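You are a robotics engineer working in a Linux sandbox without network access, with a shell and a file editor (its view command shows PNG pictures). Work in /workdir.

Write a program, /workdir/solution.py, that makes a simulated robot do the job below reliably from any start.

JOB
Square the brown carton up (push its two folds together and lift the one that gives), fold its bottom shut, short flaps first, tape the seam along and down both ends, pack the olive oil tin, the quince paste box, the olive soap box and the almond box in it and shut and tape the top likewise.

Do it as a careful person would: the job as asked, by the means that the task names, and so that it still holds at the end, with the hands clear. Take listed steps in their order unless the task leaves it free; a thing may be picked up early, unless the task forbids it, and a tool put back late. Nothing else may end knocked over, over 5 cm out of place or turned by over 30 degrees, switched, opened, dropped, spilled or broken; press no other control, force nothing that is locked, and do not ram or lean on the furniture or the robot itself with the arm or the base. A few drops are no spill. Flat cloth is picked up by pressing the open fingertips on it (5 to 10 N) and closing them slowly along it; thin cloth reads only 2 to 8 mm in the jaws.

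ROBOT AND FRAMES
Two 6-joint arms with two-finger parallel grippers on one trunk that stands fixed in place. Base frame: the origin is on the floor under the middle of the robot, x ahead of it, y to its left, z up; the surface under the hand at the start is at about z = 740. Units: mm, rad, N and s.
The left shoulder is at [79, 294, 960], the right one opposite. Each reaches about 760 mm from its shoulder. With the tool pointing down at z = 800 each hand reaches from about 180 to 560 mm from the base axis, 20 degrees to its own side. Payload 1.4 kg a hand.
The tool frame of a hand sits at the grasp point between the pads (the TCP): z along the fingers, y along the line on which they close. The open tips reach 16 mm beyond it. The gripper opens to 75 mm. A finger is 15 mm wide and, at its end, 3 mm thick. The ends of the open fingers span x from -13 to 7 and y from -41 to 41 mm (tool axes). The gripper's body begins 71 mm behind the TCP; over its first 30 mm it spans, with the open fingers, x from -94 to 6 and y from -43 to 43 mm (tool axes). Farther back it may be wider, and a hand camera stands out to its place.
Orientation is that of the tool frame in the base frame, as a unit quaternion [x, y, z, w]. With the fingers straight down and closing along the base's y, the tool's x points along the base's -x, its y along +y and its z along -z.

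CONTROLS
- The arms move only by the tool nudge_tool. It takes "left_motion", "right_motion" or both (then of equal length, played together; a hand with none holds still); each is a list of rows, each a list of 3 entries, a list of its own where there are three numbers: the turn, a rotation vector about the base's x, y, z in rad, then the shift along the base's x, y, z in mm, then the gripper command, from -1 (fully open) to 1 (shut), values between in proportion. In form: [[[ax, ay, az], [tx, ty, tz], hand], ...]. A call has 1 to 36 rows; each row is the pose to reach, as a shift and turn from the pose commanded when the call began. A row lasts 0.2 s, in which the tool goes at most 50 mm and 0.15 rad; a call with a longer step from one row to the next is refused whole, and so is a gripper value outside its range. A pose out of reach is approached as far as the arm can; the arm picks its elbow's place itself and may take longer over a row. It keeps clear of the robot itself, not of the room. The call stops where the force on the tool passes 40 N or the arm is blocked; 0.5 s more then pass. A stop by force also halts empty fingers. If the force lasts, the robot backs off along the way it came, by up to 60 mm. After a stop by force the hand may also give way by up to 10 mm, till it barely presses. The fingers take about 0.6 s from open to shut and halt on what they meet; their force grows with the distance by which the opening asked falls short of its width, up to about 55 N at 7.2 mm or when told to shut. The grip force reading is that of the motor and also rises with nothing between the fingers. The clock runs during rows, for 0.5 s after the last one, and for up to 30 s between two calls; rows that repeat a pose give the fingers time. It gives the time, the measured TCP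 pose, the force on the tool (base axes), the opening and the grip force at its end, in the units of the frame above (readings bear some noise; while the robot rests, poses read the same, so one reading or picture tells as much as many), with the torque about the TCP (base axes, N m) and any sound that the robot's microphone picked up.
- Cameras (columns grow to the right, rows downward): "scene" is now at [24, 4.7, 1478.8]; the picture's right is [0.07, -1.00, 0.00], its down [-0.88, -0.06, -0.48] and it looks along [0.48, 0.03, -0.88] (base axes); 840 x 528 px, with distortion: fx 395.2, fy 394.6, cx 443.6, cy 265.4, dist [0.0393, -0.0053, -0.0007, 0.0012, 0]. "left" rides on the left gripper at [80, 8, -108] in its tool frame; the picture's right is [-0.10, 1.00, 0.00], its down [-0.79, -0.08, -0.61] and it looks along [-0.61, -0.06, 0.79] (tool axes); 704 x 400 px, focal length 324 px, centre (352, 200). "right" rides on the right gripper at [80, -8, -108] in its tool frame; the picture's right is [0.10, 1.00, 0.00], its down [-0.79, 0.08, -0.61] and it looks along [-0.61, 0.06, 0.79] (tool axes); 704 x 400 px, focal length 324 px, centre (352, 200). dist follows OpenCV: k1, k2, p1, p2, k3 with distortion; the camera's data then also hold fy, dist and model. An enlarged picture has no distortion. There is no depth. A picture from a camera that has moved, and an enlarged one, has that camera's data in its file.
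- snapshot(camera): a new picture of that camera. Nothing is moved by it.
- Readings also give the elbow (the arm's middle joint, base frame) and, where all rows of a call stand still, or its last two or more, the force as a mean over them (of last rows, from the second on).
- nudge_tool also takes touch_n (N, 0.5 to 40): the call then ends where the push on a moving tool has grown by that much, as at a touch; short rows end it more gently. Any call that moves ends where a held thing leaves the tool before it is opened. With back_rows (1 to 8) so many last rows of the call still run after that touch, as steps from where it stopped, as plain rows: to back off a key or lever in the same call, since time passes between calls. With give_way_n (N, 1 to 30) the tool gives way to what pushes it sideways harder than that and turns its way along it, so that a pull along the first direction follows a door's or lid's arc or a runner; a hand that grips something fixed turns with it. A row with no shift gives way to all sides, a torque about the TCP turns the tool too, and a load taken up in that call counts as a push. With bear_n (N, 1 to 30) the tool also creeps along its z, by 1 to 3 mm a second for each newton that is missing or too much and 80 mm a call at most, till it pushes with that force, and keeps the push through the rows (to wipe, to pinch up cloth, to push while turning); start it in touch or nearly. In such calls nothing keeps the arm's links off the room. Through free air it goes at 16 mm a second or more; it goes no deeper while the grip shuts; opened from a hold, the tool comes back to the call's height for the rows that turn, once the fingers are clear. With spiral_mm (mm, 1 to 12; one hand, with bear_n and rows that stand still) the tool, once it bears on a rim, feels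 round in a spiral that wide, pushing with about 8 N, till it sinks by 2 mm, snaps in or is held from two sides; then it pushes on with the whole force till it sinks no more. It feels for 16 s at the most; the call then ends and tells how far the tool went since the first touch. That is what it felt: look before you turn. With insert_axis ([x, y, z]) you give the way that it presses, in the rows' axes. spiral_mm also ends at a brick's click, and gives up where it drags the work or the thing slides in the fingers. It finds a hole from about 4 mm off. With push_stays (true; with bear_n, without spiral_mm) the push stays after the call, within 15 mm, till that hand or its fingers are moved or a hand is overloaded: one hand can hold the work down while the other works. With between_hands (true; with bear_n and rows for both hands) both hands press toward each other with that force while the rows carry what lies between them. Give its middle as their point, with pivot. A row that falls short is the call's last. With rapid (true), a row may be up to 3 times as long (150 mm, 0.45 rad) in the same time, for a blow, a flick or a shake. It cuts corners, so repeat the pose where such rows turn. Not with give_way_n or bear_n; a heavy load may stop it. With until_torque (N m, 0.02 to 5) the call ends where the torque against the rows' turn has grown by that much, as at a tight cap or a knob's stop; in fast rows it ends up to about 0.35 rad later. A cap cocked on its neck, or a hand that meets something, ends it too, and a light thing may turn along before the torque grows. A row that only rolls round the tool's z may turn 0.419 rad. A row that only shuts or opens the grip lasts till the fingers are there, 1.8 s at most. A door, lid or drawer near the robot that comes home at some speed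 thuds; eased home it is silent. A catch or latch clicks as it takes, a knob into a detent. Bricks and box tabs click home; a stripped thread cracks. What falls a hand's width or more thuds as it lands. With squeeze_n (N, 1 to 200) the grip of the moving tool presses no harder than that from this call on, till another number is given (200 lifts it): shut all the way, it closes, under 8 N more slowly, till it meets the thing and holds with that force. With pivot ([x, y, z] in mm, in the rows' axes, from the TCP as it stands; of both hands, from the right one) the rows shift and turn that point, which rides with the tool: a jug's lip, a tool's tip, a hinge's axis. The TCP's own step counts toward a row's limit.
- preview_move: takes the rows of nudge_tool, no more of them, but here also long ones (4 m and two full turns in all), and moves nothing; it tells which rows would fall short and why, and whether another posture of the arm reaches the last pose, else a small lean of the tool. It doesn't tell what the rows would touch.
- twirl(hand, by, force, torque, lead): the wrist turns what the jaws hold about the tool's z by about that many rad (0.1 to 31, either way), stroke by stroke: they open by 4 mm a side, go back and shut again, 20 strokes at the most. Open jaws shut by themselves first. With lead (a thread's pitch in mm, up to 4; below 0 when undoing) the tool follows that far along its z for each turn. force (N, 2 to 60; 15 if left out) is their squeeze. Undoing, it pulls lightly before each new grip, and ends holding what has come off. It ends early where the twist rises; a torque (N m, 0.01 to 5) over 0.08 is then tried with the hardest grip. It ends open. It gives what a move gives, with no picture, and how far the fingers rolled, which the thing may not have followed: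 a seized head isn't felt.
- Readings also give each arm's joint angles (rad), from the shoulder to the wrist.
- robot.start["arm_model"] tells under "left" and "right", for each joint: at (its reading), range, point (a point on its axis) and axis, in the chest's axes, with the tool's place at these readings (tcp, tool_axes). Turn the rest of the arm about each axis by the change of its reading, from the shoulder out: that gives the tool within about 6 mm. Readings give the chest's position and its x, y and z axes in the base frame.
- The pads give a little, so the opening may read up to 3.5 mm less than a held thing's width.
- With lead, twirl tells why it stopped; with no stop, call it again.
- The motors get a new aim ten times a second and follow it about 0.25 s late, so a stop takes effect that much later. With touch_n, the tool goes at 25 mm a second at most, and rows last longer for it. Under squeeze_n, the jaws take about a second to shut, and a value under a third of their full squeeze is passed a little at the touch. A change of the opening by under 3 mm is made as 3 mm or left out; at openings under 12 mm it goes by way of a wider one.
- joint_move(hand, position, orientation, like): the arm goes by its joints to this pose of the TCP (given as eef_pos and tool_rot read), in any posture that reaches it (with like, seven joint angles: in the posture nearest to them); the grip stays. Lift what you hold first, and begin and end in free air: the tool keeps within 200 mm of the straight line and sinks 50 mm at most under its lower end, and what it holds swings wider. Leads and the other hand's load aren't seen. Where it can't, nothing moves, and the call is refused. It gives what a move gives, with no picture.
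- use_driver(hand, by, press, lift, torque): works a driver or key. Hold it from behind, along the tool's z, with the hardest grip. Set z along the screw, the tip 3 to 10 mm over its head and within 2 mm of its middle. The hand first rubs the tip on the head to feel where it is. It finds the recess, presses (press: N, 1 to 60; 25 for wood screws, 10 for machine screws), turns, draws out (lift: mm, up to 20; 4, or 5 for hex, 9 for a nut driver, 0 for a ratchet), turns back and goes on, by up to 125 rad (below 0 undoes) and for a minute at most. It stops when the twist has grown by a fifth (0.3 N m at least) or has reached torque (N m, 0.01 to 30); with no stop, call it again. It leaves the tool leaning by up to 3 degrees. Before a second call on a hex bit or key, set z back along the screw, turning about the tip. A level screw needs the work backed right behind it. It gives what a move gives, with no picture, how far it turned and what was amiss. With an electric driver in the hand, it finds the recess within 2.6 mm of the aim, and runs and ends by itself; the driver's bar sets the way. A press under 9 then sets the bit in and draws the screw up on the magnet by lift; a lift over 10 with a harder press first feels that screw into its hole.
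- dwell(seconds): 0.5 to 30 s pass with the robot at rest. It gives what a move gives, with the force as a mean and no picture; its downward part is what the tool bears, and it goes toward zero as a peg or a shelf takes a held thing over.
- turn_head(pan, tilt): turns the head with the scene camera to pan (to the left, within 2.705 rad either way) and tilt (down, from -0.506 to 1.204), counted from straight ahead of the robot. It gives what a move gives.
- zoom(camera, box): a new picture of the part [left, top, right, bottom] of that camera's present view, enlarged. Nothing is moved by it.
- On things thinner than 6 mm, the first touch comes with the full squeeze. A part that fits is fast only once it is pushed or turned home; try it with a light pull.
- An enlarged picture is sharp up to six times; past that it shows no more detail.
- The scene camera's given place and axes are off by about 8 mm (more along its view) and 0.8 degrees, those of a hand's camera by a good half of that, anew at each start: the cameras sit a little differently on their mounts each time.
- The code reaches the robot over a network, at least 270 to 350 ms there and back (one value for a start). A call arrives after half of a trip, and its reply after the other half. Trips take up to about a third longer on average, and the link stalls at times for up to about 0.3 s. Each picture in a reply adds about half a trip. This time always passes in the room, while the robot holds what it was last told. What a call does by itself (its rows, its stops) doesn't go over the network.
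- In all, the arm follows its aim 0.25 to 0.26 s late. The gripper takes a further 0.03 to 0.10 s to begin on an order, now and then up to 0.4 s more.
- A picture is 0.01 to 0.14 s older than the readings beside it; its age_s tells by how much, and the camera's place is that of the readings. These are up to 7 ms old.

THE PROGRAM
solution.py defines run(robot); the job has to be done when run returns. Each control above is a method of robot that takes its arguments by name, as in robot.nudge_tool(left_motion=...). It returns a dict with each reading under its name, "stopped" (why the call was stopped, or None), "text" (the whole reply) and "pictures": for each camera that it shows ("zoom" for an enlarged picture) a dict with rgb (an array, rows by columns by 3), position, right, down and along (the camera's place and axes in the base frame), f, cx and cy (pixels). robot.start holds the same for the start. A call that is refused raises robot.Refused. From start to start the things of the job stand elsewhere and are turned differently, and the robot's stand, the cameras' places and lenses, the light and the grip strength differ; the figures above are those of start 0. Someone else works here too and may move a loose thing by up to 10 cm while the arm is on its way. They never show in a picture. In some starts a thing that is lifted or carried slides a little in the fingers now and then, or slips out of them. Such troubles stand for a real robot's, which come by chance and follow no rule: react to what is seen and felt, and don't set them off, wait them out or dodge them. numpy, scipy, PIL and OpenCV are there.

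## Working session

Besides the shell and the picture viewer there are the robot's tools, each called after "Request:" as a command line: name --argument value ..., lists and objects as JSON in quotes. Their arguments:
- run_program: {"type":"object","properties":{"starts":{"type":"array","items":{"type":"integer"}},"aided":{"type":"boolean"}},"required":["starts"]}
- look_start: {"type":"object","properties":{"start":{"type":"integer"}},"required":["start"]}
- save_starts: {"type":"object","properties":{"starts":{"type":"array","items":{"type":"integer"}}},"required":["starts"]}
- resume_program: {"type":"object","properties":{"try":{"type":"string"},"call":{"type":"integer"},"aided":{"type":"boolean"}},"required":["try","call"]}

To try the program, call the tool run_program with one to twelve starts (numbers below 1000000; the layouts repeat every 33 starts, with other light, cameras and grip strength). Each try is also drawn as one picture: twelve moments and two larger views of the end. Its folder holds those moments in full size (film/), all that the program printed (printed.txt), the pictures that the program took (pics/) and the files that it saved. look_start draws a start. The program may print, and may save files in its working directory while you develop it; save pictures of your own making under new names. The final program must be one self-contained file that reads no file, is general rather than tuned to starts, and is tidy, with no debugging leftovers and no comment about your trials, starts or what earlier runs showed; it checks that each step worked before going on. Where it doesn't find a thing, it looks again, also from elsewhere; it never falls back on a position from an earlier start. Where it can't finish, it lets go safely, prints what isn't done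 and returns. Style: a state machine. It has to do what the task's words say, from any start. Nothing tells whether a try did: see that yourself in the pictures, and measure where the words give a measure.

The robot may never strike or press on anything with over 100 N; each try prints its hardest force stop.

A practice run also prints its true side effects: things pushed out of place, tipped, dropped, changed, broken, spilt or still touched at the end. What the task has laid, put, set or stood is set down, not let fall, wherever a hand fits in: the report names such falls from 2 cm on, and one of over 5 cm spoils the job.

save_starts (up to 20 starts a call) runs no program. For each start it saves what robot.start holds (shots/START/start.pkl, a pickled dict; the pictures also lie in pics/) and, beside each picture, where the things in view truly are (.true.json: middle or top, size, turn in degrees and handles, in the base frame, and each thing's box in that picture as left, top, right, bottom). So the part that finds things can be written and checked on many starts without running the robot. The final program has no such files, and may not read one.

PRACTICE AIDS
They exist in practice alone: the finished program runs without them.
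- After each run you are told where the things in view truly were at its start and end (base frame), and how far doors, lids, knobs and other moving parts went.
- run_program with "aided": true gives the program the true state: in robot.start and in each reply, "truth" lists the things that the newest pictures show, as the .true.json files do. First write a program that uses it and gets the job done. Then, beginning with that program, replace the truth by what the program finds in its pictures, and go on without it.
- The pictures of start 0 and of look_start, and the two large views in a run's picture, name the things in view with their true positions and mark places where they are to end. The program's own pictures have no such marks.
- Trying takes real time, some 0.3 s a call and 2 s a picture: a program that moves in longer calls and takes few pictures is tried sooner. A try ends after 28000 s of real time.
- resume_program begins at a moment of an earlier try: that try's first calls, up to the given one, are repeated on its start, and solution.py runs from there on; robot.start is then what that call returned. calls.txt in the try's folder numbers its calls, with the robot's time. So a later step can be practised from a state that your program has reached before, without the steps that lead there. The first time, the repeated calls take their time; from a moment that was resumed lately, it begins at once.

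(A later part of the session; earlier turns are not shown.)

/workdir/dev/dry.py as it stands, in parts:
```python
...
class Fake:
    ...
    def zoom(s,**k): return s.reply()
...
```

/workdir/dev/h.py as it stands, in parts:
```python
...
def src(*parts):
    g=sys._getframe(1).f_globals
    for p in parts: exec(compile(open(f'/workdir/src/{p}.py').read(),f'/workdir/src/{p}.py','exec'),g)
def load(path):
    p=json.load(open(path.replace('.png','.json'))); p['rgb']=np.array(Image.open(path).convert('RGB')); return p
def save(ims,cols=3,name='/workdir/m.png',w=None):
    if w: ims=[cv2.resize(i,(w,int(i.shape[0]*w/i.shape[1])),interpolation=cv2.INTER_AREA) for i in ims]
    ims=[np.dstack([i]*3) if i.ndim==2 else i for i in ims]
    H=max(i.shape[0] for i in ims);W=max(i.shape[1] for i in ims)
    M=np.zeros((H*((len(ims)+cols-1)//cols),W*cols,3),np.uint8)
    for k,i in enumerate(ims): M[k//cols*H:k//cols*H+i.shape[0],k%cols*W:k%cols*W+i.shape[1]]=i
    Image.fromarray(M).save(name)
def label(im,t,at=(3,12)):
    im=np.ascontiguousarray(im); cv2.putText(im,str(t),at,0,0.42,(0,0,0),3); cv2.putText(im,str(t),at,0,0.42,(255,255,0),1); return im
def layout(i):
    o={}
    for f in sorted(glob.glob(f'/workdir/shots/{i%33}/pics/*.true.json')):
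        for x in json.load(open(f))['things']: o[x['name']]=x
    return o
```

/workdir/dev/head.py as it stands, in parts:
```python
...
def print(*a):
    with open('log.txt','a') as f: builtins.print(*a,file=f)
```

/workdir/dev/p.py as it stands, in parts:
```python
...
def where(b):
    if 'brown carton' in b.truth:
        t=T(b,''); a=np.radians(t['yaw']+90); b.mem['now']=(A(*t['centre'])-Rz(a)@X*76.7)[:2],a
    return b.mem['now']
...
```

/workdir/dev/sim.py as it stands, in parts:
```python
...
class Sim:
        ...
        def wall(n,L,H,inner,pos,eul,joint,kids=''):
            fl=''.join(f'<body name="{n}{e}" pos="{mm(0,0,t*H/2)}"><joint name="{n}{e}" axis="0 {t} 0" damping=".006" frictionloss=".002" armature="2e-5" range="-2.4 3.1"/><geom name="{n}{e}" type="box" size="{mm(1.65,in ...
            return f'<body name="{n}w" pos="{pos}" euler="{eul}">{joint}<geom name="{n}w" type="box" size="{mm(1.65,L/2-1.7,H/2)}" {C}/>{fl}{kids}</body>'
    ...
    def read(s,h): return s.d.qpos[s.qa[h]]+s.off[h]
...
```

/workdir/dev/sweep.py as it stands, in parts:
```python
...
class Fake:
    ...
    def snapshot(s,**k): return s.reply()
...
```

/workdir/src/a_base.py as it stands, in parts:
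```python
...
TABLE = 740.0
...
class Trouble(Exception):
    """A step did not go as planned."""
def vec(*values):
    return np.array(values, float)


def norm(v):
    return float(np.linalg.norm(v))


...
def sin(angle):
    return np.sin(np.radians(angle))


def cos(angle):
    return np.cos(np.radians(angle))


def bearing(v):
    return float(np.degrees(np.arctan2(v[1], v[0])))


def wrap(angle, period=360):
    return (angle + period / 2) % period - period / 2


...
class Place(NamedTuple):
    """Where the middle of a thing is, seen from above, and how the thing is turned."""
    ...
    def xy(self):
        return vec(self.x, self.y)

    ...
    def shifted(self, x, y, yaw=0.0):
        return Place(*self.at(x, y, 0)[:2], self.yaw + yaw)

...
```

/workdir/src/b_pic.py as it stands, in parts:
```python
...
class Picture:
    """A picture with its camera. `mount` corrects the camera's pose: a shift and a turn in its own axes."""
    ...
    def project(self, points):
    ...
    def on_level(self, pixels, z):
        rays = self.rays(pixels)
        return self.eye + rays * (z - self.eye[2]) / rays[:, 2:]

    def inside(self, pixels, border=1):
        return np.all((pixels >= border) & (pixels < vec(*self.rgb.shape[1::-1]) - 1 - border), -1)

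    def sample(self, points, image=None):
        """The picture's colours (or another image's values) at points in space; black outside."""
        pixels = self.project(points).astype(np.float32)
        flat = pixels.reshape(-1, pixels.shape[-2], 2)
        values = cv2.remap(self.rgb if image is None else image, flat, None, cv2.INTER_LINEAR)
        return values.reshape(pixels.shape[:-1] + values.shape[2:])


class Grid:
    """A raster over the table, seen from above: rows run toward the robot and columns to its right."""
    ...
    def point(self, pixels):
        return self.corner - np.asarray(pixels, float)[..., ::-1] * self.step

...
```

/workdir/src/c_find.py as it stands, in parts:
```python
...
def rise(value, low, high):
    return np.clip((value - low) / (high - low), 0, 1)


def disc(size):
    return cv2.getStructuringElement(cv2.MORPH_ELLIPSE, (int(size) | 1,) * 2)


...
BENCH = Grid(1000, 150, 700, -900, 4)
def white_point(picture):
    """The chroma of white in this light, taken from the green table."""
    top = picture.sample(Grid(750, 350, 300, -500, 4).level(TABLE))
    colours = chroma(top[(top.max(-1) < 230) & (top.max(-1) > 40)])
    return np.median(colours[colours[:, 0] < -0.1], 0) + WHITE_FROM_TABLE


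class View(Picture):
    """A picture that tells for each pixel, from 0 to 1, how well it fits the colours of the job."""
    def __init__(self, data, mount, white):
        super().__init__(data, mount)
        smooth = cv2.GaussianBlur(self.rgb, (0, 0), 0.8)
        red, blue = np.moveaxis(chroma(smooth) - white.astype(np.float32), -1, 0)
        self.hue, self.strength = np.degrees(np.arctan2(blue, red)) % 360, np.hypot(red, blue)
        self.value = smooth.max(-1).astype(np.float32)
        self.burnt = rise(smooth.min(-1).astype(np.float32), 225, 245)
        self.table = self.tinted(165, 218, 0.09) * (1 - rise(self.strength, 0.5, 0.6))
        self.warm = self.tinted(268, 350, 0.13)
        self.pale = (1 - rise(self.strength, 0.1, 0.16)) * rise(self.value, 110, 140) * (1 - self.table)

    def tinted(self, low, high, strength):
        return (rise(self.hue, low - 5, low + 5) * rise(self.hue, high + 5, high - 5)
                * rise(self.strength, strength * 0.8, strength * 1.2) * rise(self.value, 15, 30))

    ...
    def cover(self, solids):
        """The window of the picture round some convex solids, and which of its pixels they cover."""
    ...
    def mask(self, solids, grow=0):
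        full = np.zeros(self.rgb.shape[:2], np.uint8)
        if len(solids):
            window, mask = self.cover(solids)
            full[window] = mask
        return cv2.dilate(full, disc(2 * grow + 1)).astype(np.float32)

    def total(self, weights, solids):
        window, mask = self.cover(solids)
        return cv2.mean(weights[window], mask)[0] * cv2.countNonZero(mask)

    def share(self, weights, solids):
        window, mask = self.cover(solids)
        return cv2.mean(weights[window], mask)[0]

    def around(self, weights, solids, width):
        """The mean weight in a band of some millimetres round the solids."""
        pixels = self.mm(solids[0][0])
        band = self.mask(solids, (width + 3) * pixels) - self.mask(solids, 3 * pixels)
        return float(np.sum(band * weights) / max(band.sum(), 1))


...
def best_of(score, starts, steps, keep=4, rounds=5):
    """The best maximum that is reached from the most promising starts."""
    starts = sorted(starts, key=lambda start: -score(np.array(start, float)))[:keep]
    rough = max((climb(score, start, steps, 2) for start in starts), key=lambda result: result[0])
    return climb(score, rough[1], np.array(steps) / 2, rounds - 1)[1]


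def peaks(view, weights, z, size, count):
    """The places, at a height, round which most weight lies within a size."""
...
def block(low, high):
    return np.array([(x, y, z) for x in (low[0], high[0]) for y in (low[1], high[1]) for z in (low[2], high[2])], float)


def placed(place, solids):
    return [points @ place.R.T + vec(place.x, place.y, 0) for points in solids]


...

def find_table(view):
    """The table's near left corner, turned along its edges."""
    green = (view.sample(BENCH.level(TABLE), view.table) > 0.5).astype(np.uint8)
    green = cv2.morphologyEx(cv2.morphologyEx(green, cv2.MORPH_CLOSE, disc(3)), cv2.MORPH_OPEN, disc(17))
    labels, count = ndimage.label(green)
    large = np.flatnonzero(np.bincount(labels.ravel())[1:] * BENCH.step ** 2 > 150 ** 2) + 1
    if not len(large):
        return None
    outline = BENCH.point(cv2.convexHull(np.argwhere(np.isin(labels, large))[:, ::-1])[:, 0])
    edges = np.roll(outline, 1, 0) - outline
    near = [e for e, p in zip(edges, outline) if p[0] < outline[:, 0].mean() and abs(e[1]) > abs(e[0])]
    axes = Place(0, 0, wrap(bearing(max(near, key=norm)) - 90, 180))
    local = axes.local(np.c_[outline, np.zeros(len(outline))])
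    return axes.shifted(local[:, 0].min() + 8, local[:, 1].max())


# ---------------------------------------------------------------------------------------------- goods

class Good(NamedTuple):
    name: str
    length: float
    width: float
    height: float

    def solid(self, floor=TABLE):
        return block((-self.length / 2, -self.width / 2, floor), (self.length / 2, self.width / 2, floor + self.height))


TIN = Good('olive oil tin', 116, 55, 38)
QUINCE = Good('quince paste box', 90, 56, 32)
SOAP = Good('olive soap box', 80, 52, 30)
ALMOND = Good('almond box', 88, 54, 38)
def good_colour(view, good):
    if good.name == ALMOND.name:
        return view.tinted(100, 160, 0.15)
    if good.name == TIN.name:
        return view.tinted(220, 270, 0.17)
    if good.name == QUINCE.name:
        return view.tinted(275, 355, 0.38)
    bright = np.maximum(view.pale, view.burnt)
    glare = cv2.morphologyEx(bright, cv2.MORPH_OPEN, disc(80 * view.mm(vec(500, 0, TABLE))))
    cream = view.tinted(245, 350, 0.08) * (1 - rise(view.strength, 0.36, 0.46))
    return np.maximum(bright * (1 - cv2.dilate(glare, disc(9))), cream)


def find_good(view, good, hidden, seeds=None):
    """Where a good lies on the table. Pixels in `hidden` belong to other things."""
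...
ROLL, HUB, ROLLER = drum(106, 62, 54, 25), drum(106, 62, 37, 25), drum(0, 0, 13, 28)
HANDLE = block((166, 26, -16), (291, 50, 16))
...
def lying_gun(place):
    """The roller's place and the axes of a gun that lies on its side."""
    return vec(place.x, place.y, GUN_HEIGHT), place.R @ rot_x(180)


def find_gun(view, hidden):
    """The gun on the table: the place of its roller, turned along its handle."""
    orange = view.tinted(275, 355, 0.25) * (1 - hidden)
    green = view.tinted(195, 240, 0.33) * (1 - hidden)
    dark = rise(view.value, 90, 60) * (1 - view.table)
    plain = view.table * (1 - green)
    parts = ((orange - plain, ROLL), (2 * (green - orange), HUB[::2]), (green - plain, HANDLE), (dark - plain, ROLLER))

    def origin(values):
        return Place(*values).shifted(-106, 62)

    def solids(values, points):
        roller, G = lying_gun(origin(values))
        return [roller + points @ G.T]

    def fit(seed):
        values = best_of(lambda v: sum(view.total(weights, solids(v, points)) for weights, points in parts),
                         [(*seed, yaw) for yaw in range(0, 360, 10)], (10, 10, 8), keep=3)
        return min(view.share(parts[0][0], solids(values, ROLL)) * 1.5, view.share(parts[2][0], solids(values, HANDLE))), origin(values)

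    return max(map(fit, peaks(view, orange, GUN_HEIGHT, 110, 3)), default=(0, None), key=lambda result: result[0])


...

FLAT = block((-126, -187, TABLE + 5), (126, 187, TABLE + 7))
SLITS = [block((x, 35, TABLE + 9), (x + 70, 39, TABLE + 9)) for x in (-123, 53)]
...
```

View /workdir/m.png

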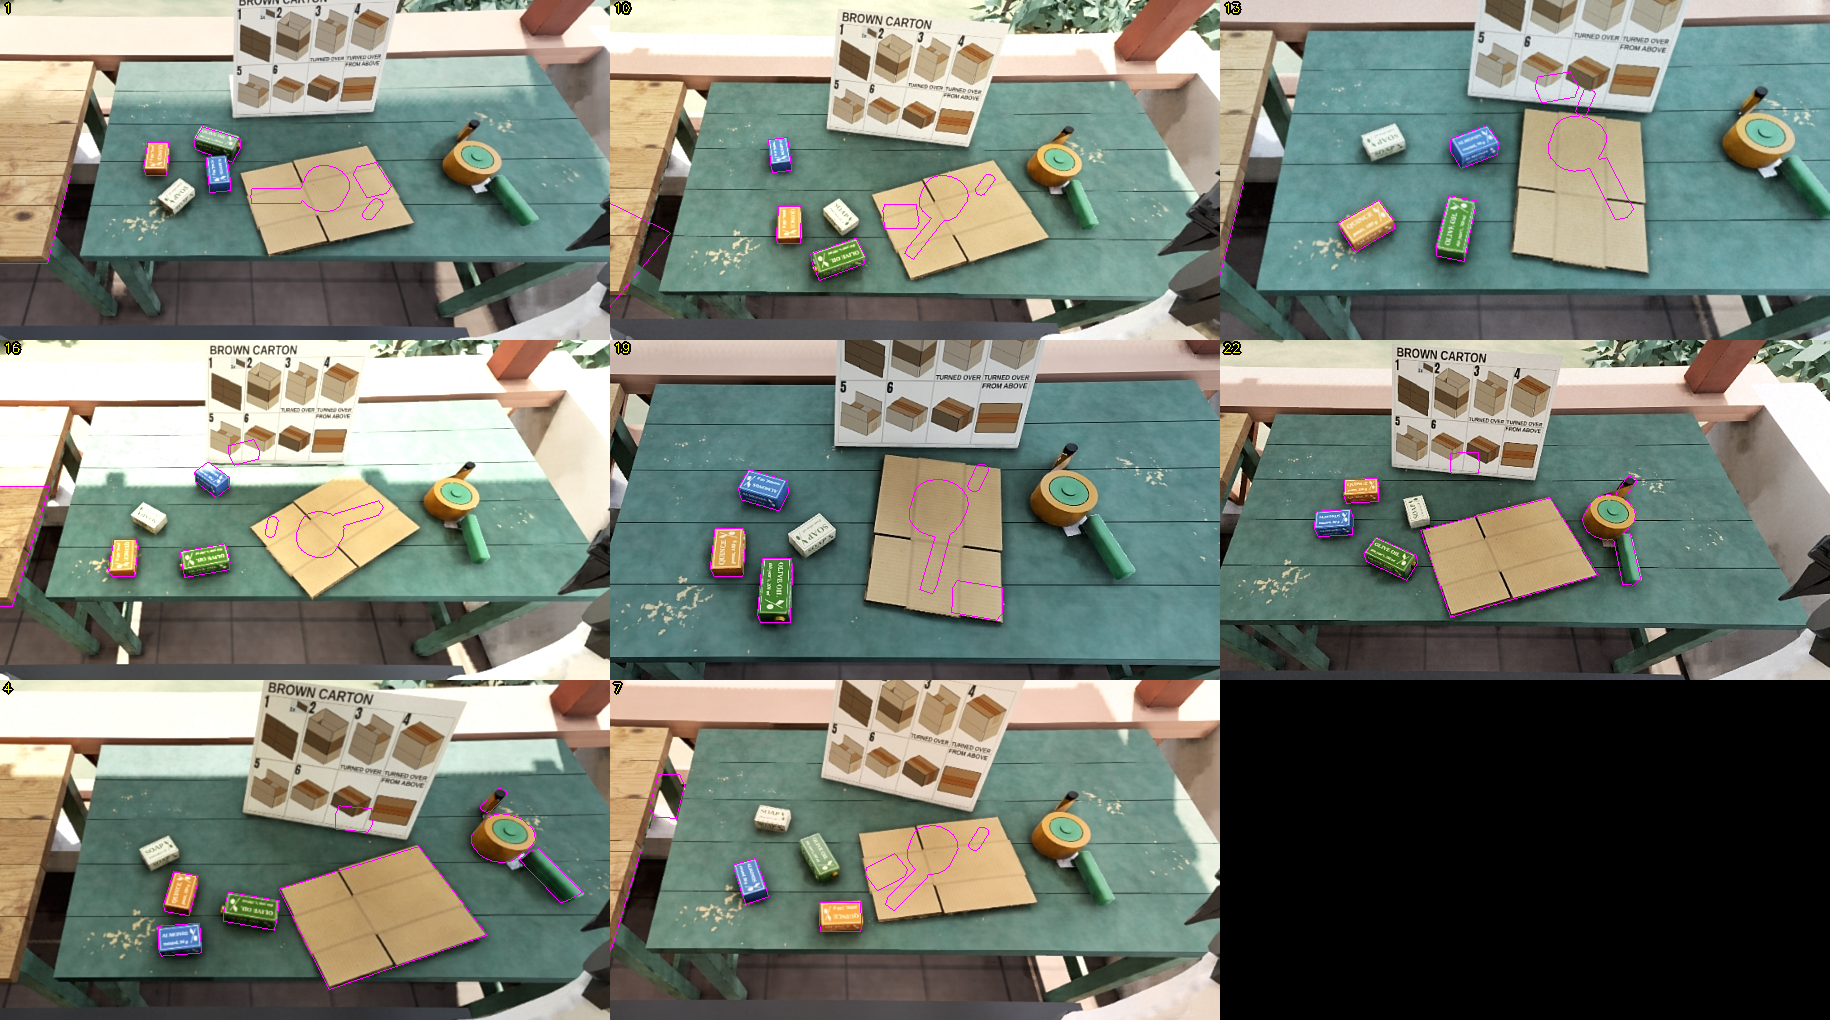

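```bash
cd /workdir; python3 - <<'E'
s=open('src/c_find.py').read()
s=s.replace("self.table = self.tinted(165, 218, 0.09)","self.table = self.tinted(165, 214, 0.09)")
s=s.replace("return view.tinted(220, 270, 0.17)","return view.tinted(214, 270, 0.17)")
s=s.replace("green = view.tinted(195, 240, 0.33) * (1 - hidden)","green = view.tinted(190, 240, 0.36) * (1 - hidden)")
a=s.index("def find_table(view):"); b=s.index("# ---------------------------------------------------------------------------------------------- goods")
s=s[:a]+'''def find_table(view):
    """The table's near left corner."""
    green = (view.sample(BENCH.level(TABLE), view.table) > 0.5).astype(np.uint8)
    green = cv2.morphologyEx(cv2.morphologyEx(green, cv2.MORPH_CLOSE, disc(3)), cv2.MORPH_OPEN, disc(9))
    labels, _ = ndimage.label(green)
    sizes = np.bincount(labels.ravel())[1:] * BENCH.step ** 2
    top = np.isin(labels, np.flatnonzero(sizes > 200 ** 2) + 1)
    if not top.any():
        raise Trouble('the table is not in sight')
    near = np.percentile(np.where(top, BENCH.xy[..., 0], np.inf).min(0)[top.any(0)], 45)
    left = np.median(np.where(top, BENCH.xy[..., 1], -np.inf).max(1)[top.any(1) & (BENCH.xy[:, 0, 0] > near)])
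    return vec(near, left)


def find_card(view, hidden):
    """The outline of the card with the drawings that stands behind the work, as seen on the table's level."""
    drawn = view.sample(BENCH.level(TABLE), view.warm * (1 - hidden)) > 0.5
    drawn = (drawn & (BENCH.xy[..., 0] > 600) & (BENCH.xy[..., 1] < 200)).astype(np.uint8)
    whole = cv2.morphologyEx(drawn, cv2.MORPH_CLOSE, disc(70 / BENCH.step))
    labels, count = ndimage.label(cv2.morphologyEx(whole, cv2.MORPH_OPEN, disc(50 / BENCH.step)))
    if not count:
        return []
    card = (labels == np.argmax(np.bincount(labels.ravel())[1:]) + 1).astype(np.uint8)
    outline = BENCH.point(cv2.convexHull(cv2.findNonZero(cv2.dilate(card, disc(70 / BENCH.step))))[:, 0])
    return [np.c_[outline, np.full(len(outline), TABLE)]]


'''+s[b:]
a=s.index("FLAT = block(")
s=s[:a]+'''# The carton's axes: y along its length. Its flaps are listed as near, far, left and right, and their angles
# count from upright (0) to shut (90).
HALF_LONG, HALF_WIDE, FLAP = 113.5, 78.0, 75.0
INWARD = (X, -X, -Y, Y)
FLAT = block((-126, -187, TABLE + 5), (126, 187, TABLE + 7))
SLITS = [block((x, 35, TABLE + 9), (x + 70, 39, TABLE + 9)) for x in (-123, 53)]
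ON_SIDE = [block((-125, -HALF_LONG, TABLE), (53, HALF_LONG, TABLE + 2 * HALF_WIDE))]


def sleeve(opening):
    """The lying carton, opened up to an angle (90 is square)."""
    bottom = block((-125, -HALF_LONG, TABLE), (125, HALF_LONG, TABLE))[::2]
    return [np.concatenate([bottom, bottom + 2 * HALF_WIDE * (Z * sin(opening) - Y * cos(opening))])]


def flap(index, top, angle):
    """The corners of a flap: the two on its hinge, then the two on its free edge."""
    inward = INWARD[index]
    depth, half = (HALF_WIDE - 1, HALF_LONG - 3) if index < 2 else (HALF_LONG - 1, HALF_WIDE - 4)
    hinge, along = Z * top - inward * depth, np.cross(Z, inward) * half
    edge = hinge + (Z * cos(angle) + inward * sin(angle)) * FLAP
    return np.array([hinge - along, hinge + along, edge + along, edge - along])


def standing(top, angles):
    return [block((-HALF_WIDE, -HALF_LONG, TABLE), (HALF_WIDE, HALF_LONG, top)),
            *(flap(index, top, angle) for index, angle in enumerate(angles))]


def fit_carton(view, hidden, shape, starts, steps=()):
    """Fits the outline of shape(*values) to the picture. Gives a grade, the place and the values."""
    own = view.warm * (1 - hidden)
    weights = own - view.table * (1 - hidden) - view.pale * (1 - view.burnt)

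    def solids(values):
        return placed(Place(*values[:3]), shape(*values[3:]))

    values = best_of(lambda v: view.total(weights, solids(v)), starts, (12, 12, 6, *steps), rounds=6)
    spoilt = view.share(view.table, solids(values)) + view.around(own, solids(values), 15)
    seen = view.share(np.maximum(view.warm, view.burnt), solids(values))
    return seen - 2 * spoilt, Place(*values[:3]), values[3:]


def find_flat(view, hidden):
    """The flat carton: its middle, turned so that y points to the fold of the upper short wall."""
    brown = view.warm * (1 - hidden) * (1 - rise(view.strength, 0.42, 0.55))
    starts = [(*seed, yaw) for seed in peaks(view, brown, TABLE, 300, 3) for yaw in range(0, 180, 10)]
    if not starts:
        return 0, None
    grade, place, _ = fit_carton(view, hidden, lambda: [FLAT], starts)
    place = min((place, place.shifted(0, 0, 180)), key=lambda p: view.share(view.value, placed(p, SLITS)))
    return grade, place._replace(yaw=wrap(place.yaw))
'''
open('src/c_find.py','w').write(s)
E
cat > src/d_eyes.py <<'E'


# ---------------------------------------------------------------------------------------------- cameras

GRAIN = Grid(950, 180, 500, -700, 2)
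HEAD_TILT = 0.96


def matches(first, second):
    """The pixels at which two pictures show the same specks of the table."""
    level = GRAIN.level(TABLE)
    tops = [picture.sample(level).astype(np.float32) for picture in (first, second)]
    logs = [np.log(top.mean(2) + 8) for top in tops]
    a, b = (np.clip(128 + 300 * (cv2.GaussianBlur(g, (0, 0), 1) - cv2.GaussianBlur(g, (0, 0), 6)), 0, 255)
            .astype(np.uint8) for g in logs)
    red, green, blue = np.moveaxis(tops[0], -1, 0)
    table = ((green > red * 1.12) & (blue > red * 1.05) & (green > blue * 0.95)).astype(np.float32)
    usable = cv2.blur(table, (17, 17)) > 0.8
    for picture in (first, second):
        usable &= picture.inside(picture.project(level), 15)
    specks = cv2.goodFeaturesToTrack(a, 400, 0.02, 6, mask=usable.astype(np.uint8), blockSize=7)
    if specks is None:
        raise Trouble('the table is not in sight')
    there, found, _ = cv2.calcOpticalFlowPyrLK(a, b, specks, None, winSize=(17, 17), maxLevel=2)
    back, again, _ = cv2.calcOpticalFlowPyrLK(b, a, there, None, winSize=(17, 17), maxLevel=2)
    good = (found & again).ravel().astype(bool) & (np.linalg.norm((back - specks)[:, 0], axis=1) < 0.3)
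    return [picture.project(np.c_[GRAIN.point(pixels[good, 0]), np.full(good.sum(), TABLE)])
            for picture, pixels in ((first, specks), (second, there))]


def find_mount(first, others):
    """How the scene camera sits on the head, from pictures of the table with the head turned."""
    pairs = [matches(first, other) for other in others]

    def misfit(mount):
        base = Picture(first.data, mount)
        errors = [(Picture(other.data, mount).project(base.on_level(here, TABLE)) - there).ravel()
                  for other, (here, there) in zip(others, pairs) if len(here)]
        return np.concatenate(errors + [0.3 * mount / vec(8, 8, 12, 1, 1, 1)])

    rough = least_squares(misfit, np.zeros(6), loss='soft_l1', f_scale=0.3).x
    return least_squares(misfit, rough, loss='cauchy', f_scale=0.3).x


class Eyes:
    """Takes pictures with the scene camera and with the cameras on the hands."""

    def __init__(self, robot):
        self.robot = robot
        self.mount, self.white, self.head, self.whole = np.zeros(6), None, None, None

    def picture(self, pan, tilt=HEAD_TILT):
        if self.head != (pan, tilt):
            self.robot.turn_head(pan=pan, tilt=tilt)
            self.head = pan, tilt
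        self.whole = Picture(self.robot.snapshot(camera='scene')['pictures']['scene'], self.mount)
        return self.whole

    def calibrate(self):
        self.mount = np.zeros(6)
        *others, first = (self.picture(*head) for head in ((0.5, 1.07), (-0.5, 1.07), (0.0, 0.75), (0.0, 1.07)))
        self.mount = find_mount(first, others)
        self.white = white_point(first)

    def view(self, pan=0.0):
        return View(self.picture(pan).data, self.mount, self.white)

    def close_up(self, points, border=40):
        """An enlarged view that shows the points and some millimetres round them."""
        points = np.concatenate([points + shift for shift in block([-border] * 3, [border] * 3)])
        for pan in (0.0, np.radians(bearing(points.mean(0)))):
            if self.head != (pan, HEAD_TILT):
                self.picture(pan)
            pixels = self.whole.project(points)
            if self.whole.inside(pixels).all():
                break
        frame = vec(*self.whole.rgb.shape[1::-1])
        size = frame * np.clip(np.max(np.ptp(pixels, axis=0) / frame), 0.2, 1)
        low = np.clip((pixels.min(0) + pixels.max(0) - size) / 2, 0, frame - size)
        box = [int(value) for value in (*low, *(low + size))]
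        return View(self.robot.zoom(camera='scene', box=box)['pictures']['zoom'], self.mount, self.white)
E
cat > dev/t_find.py <<'E'
from h import *
src('a_base','b_pic','c_find','d_eyes')
def outline(im,v,solids,col=(255,0,255)):
    c,_=cv2.findContours(v.mask(solids).astype(np.uint8),cv2.RETR_LIST,cv2.CHAIN_APPROX_NONE); cv2.drawContours(im,c,-1,col,1)
def err(p,t,per=180): return 'None' if p is None else f'{vec(p.x-t[0],p.y-t[1],wrap(p.yaw-t[2],per))}'
if __name__=='__main__':
  ims=[]
  for d in sorted(glob.glob('/workdir/runs/085*')):
    f=sorted(glob.glob(d+'/pics/*_scene.png'))[-1]; n=int(d.split('start')[1]); L=layout(n); D=load(f); m=np.load(d+'/mount.npy')
    t0=time.time(); v=View(D,m,white_point(Picture(D,m))); tb=find_table(v); im=v.rgb.copy()
    off=1-v.mask([block((tb[0]-20,tb[1]-1400,740),(tb[0]+600,tb[1]+20,790))])
    g,fl=find_flat(v,off); t=L['brown carton']; tr=Place(*t['centre'][:2],t['yaw']).shifted(75,0,90)
    o=f'{n} {vec(*tb)} flat {g:.2f}{err(fl,tr,360)}'; S=placed(fl,[FLAT])
    g,gun=find_gun(v,np.maximum(off,v.mask(S,2))); r,G=lying_gun(gun); S+=[r+P@G.T for P in (ROLL,HANDLE,ROLLER)]; o+=f' gun {g:.2f} {vec(*gun.shifted(141,-51,-180))}'
    C=find_card(v,v.mask(S,2)); S+=C; o+=f' card {C[0][:,0].min()}'
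    for good in (ALMOND,TIN,QUINCE,SOAP):
        g,p=find_good(v,good,np.maximum(off,v.mask(S,2))); t=L[good.name]; o+=f' {g:.2f}{err(p,(*t["centre"][:2],t["yaw"]))}'; S+=placed(p,[good.solid()])
    print(o,f'{time.time()-t0:.1f}s'); outline(im,v,S); ims.append(label(im[40:330,280:780],n))
  save(ims,3,w=440)
E
cd dev; python3 t_find.py; cat ../runs/085_start1/truth.json | head -c 1500; ls ../shots | wc -l
```

```text
1 [336. 328.] flat 0.97[-0.9 -1.2  0. ] gun 0.66 [ 568.4 -671.6   13. ] card 824.0 0.98[-0.2 -1.5  0. ] 0.64[-5.1  0.6 -0.5] 0.75[ 1.8  0.8 -1.5] 0.83[-2.4  2.   4. ] 0.5s
10 [244. 376.] flat 0.98[ 0.4 -0.9  0.4] gun 0.59 [ 566.2 -629.9    0. ] card 716.0 0.97[-0.2 -0.1 -2. ] 0.80[ 1.  -6.   3.2] 0.66[ 0.8  0.4 -3. ] 0.92[-0.6  0.4 -0.5] 0.5s
13 [292. 328.] flat 0.94[4.1 1.8 0. ] gun 0.48 [ 587.6 -694.3   14.5] card 748.0 0.97[ 0.5 -0.1  0.8] 0.94[-2.2  0.1  0.2] 0.82[-1.   0.2  0.5] 0.96[ 1.9 -0.2  0.5] 0.6s
16 [336. 428.] flat 0.97[0.3 0.7 0.4] gun 0.70 [ 581.9 -620.9   -6. ] card 808.0 0.83[-2.9 -0.6 -1. ] 0.91[-0.1 -2.5  0. ] 0.72[-0.6  1.2 -1.5] 0.94[-1.6 -0.4  1. ] 0.5s
19 [244. 428.] flat 0.97[1.6 0.3 0. ] gun 0.69 [ 545.  -509.2   11. ] card 764.0 0.96[-0.8 -1.5 -0.5] 0.89[ 4.4 -0.8  0.2] 0.85[ 0.5  0.8 -0.5] 0.96[-0.6  0.6  0.8] 0.5s
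22 [292. 528.] flat 0.97[ 0.6 -1.7  0.4] gun 0.00 [ 882.3 -261.2  148. ] card 788.0 0.99[ 0.8  0.6 -1.5] 0.86[1.6 2.5 1. ] 0.82[-0.8 -0.9 -1.5] 0.90[ 0.9  0.4 -0.2] 0.5s
4 [244. 328.] flat 0.93[-2.2 -0.6  0. ] gun 0.80 [ 558.4 -725.4   20.5] card 836.0 0.93[ 2.6  0.  -2.5] 0.66[-0.8 -4.6 -0.5] 0.86[-1.   2.4 -3. ] 0.61[ 208.  -653.8  -32.5] 0.5s
7 [288. 376.] flat 0.96[-1.9 -1.2  0.4] gun 0.56 [ 553.9 -592.5    4. ] card 716.0 0.97[-0.4  0.2  1. ] 0.57[-4.1  4.5  1. ] 0.80[-3.1  1.8 -1.5] 0.94[-0.9  0.6 -0.8] 0.5s
[[[0.499, 1.068], [], [{"name": "brown carton", "centre": [496.0, -195.0, 742.0], "size": [220.0, 101.0, 4.0], "yaw": -76.0, "tilt": 0, "foot_top_z": [740.0, 743.0]}, {"name": "olive oil tin", "centre": [690.0, -1.0, 759.0], "size": [123.0, 55.0, 38.0], "yaw": -112.0, "tilt": 0, "foot_top_z": [740.0, 778.0]}, {"name": "brown carton inside", "top": [453.0, -205.0, 818.0], "size": [208.0, 138.0], "yaw": -76.0}, {"name": "quince paste box", "centre": [633.0, 166.0, 756.0], "size": [90.0, 56.0, 32.0], "yaw": 180.0, "tilt": 0, "foot_top_z": [740.0, 772.0]}, {"name": "olive soap box", "centre": [511.0, 106.0, 755.0], "size": [80.0, 52.0, 30.0], "yaw": 140.0, "tilt": 0, "foot_top_z": [740.0, 770.0]}, {"name": "almond box", "centre": [580.0, 0.0, 759.0], "size": [88.0, 54.0, 38.0], "yaw": -174.0, "tilt": 0, "foot_top_z": [740.0, 778.0]}, {"name": "brown carton back bottom flap", "centre": [445.0, -361.0, 751.0], "handles": [[424.0, -403.0, 751.0]], "moves": "turns", "axis": [0.23, -0.97, 0.0], "pivot": [482.0, -352.0, 751.0], "now": 0.0, "shut_open": [90.0, 0.0]}, {"name": "spindle block", "centre": [500.0, 688.0, 755.0], "size": [56.0, 56.0, 30.0], "yaw": -90.0, "tilt": 0, "foot_top_z": [740.0, 770.0]}, {"name": "brown carton back wall", "centre": [531.0, -340.0, 751.0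], "moves": "turns", "axis": [-0.97, -0.23, 0.0], "pivot": [557.0, -447.0, 749.0], "now": 178.0, "shut_open": [90.0, 0.0]}, {"name": "brown carton front bottom flap", "centre": [410.0, -216.0, 742.0], "handles": [[373.33
```

View /workdir/m.png

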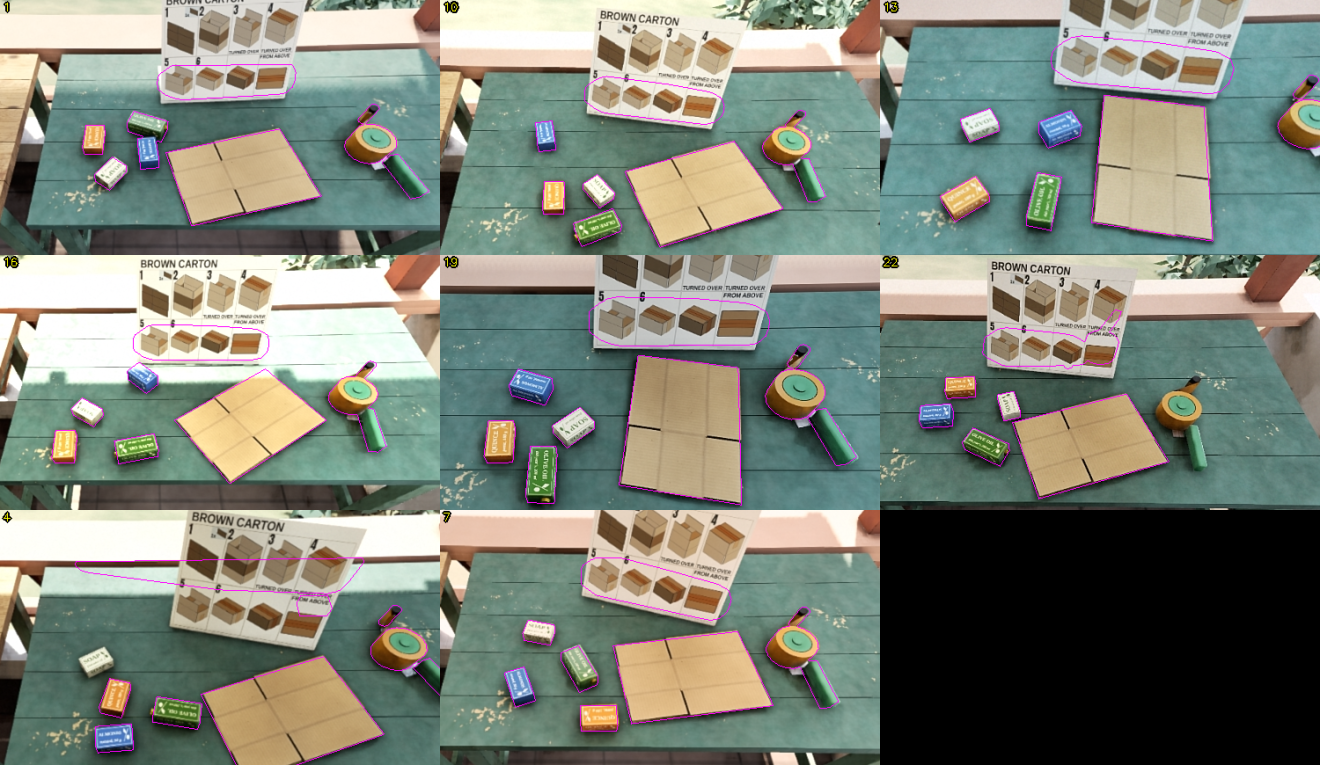

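```bash
cd /workdir/dev; cat > t_card.py <<'E'
from t_find import *
for n,px in ((22,[(402,165),(576,180),(402,43),(597,57)]),(10,[(447,168),(588,187),(459,49),(627,67)])):
    d=f'/workdir/runs/085_start{n}'; D=load(sorted(glob.glob(d+'/pics/*_scene.png'))[-1]); m=np.load(d+'/mount.npy'); v=View(D,m,white_point(Picture(D,m)))
    def P(x):
        return placed(Place(*x[:3]),[np.array([(0,x[3],741),(0,-x[3],741),(x[4],x[3],x[5]),(x[4],-x[3],x[5])])])[0]
    s=least_squares(lambda x:(v.project(P(x))-px).ravel(),[750,-100,0,180,50,1000]); print(s.x,s.fun)
    x=s.x; u,w=np.meshgrid(np.linspace(1,-1,60),np.linspace(1,0,24))
    pts=placed(Place(*x[:3]),[np.stack([w*x[4],u*x[3],741+w*(x[5]-741)],-1)])[0]
    for k,r in enumerate(v.sample(pts,v.warm)): 
        if n==22: print(''.join('#' if a>.5 else '.' for a in r),round(w[k,0],2))
    if n==22:
        r,G=lying_gun(Place(541.2,-453.2,175).shifted(-141,51)); win,mk=v.cover([r+HANDLE@G.T]); print(np.percentile(v.hue[win][mk>0],[10,50,90]),np.percentile(v.strength[win][mk>0],[10,50,90])*100)
E
python3 t_card.py
```

```text
[ 762.  -118.    -6.   256.3  215.8  964. ] [-2.3  0.5 -1.5 -0.9  1.9  2.   1.5 -1.6]
............................................................ 1.0
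............................................................ 0.96
............................................................ 0.91
..........#............................#.................... 0.87
............#...####..........###.........##................ 0.83
..............##########......######....########............ 0.78
..####........###########..##########..###########.......... 0.74
..#######.....###########..##########..###########.......... 0.7
..##########..###########..##########..##########........... 0.65
..##########..###########..#########...##########........... 0.61
...#########..###########..#########....########...######### 0.57
......######....########.......###...........#.............. 0.52
..........##........#....................................... 0.48
............................................................ 0.43
............................................................ 0.39
......##.................................................... 0.35
......######....#####.......#####........................... 0.3
..###########.###########.##########..###########........... 0.26
...##########.###########.###########.###########........... 0.22
...##########..##########.###########.###########........... 0.17
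....########......#####......######...###########........... 0.13
........##.............................#########............ 0.09
............................................................ 0.04
............................................................ 0.0
[196.7 204.8 220.1] [33.1 47.4 73.9]
[ 728.5 -215.8  -10.4  210.5  171.9  985.8] [-0.6 -0.3 -0.3  0.1  0.5  0.8  0.3 -0.7]
```

```bash
cd /workdir; python3 - <<'E'
s=open('src/c_find.py').read()
a=s.index("def find_card(view, hidden):"); b=s.index("# ---------------------------------------------------------------------------------------------- goods")
s=s[:a]+'''def card_patch(left, right, low, high):
    """A part of the leaning card, for a half width of 1 and counted from the middle of its foot."""
    return np.array([(0.83 * up, y, up) for y in (left, right) for up in (low, high)])


CARD = card_patch(1.04, -1.04, -0.04, 1.1)
DRAWINGS = [card_patch(y + 0.17, y - 0.17, *row) for y in (-0.7, -0.23, 0.23, 0.7) for row in ((0.12, 0.3), (0.6, 0.8))]


def find_card(view, hidden):
    """The corners of the card with the drawings that stands behind the work."""
    drawn = view.warm * (1 - hidden) - 0.6
    paper = 0.2 * view.pale - view.table - hidden

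    def solids(values, patches):
        return placed(Place(*values[:3]), [patch * values[3] + Z * TABLE for patch in patches])

    values = best_of(lambda v: 3 * view.total(drawn, solids(v, DRAWINGS)) + view.total(paper, solids(v, [CARD])),
                     [(x, y, 0, 225) for x in range(600, 900, 30) for y in range(-450, 100, 35)], (16, 16, 5, 12), keep=8)
    return solids(values, [CARD]) if view.share(drawn, solids(values, DRAWINGS)) > 0 else []


'''+s[b:]
s=s.replace("""    green = view.tinted(190, 240, 0.36) * (1 - hidden)
""","""    green = view.tinted(185, 240, 0.34) * (1 - hidden)
""")
s=s.replace("TIN = Good('olive oil tin', 116, 55, 38)","TIN = Good('olive oil tin', 114, 55, 38)")
open('src/c_find.py','w').write(s)
s=open('dev/t_find.py').read()
l="    C=find_card(v,v.mask(S,2)); S+=C; o+=f' card {C[0][:,0].min()}'\n"
s=s.replace(l,'').replace("    g,gun=",l.replace("{C[0][:,0].min()}","{C[0][:,0].min():.0f} {norm(C[0][0]-C[0][2]):.0f}")+"    g,gun=")
open('dev/t_find.py','w').write(s)
E
cd dev; python3 t_find.py
```

```text
1 [336. 328.] flat 0.97[-0.9 -1.2  0. ] card 816 465 gun 0.74 [ 568.4 -671.8   13. ] 0.98[-0.2 -1.5  0. ] 0.65[-3.9  2.5 -2. ] 0.75[ 1.8  0.8 -1.5] 0.83[-2.4  2.   4. ] 0.8s
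10 [244. 376.] flat 0.98[ 0.4 -0.9  0.4] card 699 459 gun 0.69 [ 566.2 -630.4    0.5] 0.97[-0.2 -0.1 -2. ] 0.82[ 1.  -4.8  1.8] 0.66[ 0.8  0.4 -3. ] 0.92[-0.6  0.4 -0.5] 0.8s
13 [292. 328.] flat 0.94[4.1 1.8 0. ] card 735 452 gun 0.57 [ 588.1 -692.3   12. ] 0.97[ 0.5 -0.1  0.8] 0.95[-2.9  0.8 -0.5] 0.82[-1.   0.2  0.5] 0.96[ 1.9 -0.2  0.5] 0.8s
16 [336. 428.] flat 0.97[0.3 0.7 0.4] card 794 468 gun 0.77 [ 582.8 -621.5   -4. ] 0.83[-2.9 -0.6 -1. ] 0.91[-0.1 -2.5  0. ] 0.72[-0.6  1.2 -1.5] 0.94[-1.6 -0.4  1. ] 0.7s
19 [244. 428.] flat 0.97[1.6 0.3 0. ] card 753 459 gun 0.76 [ 544.9 -509.    11.5] 0.96[-0.8 -1.5 -0.5] 0.90[ 3.1 -0.2 -0.5] 0.85[ 0.5  0.8 -0.5] 0.96[-0.6  0.6  0.8] 0.8s
22 [292. 528.] flat 0.97[ 0.6 -1.7  0.4] card 742 459 gun 0.76 [ 541.2 -453.2   -5. ] 0.99[ 0.8  0.6 -1.5] 0.87[1.6 3.1 0.2] 0.82[-0.8 -0.9 -1.5] 0.90[ 0.9  0.4 -0.2] 0.8s
4 [244. 328.] flat 0.93[-2.2 -0.6  0. ] card 610 459 gun 0.86 [ 557.9 -726.2   20. ] 0.93[ 2.6  0.  -2.5] 0.66[-0.8 -4.  -1.2] 0.88[-0.9  2.  -0.8] 0.96[-1.2 -0.4  0.5] 0.8s
7 [288. 376.] flat 0.96[-1.9 -1.2  0.4] card 702 456 gun 0.68 [ 553.8 -593.3    5. ] 0.97[-0.4  0.2  1. ] 0.59[-4.8  3.2  1. ] 0.80[-3.1  1.8 -1.5] 0.94[-0.9  0.6 -0.8] 0.9s
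```

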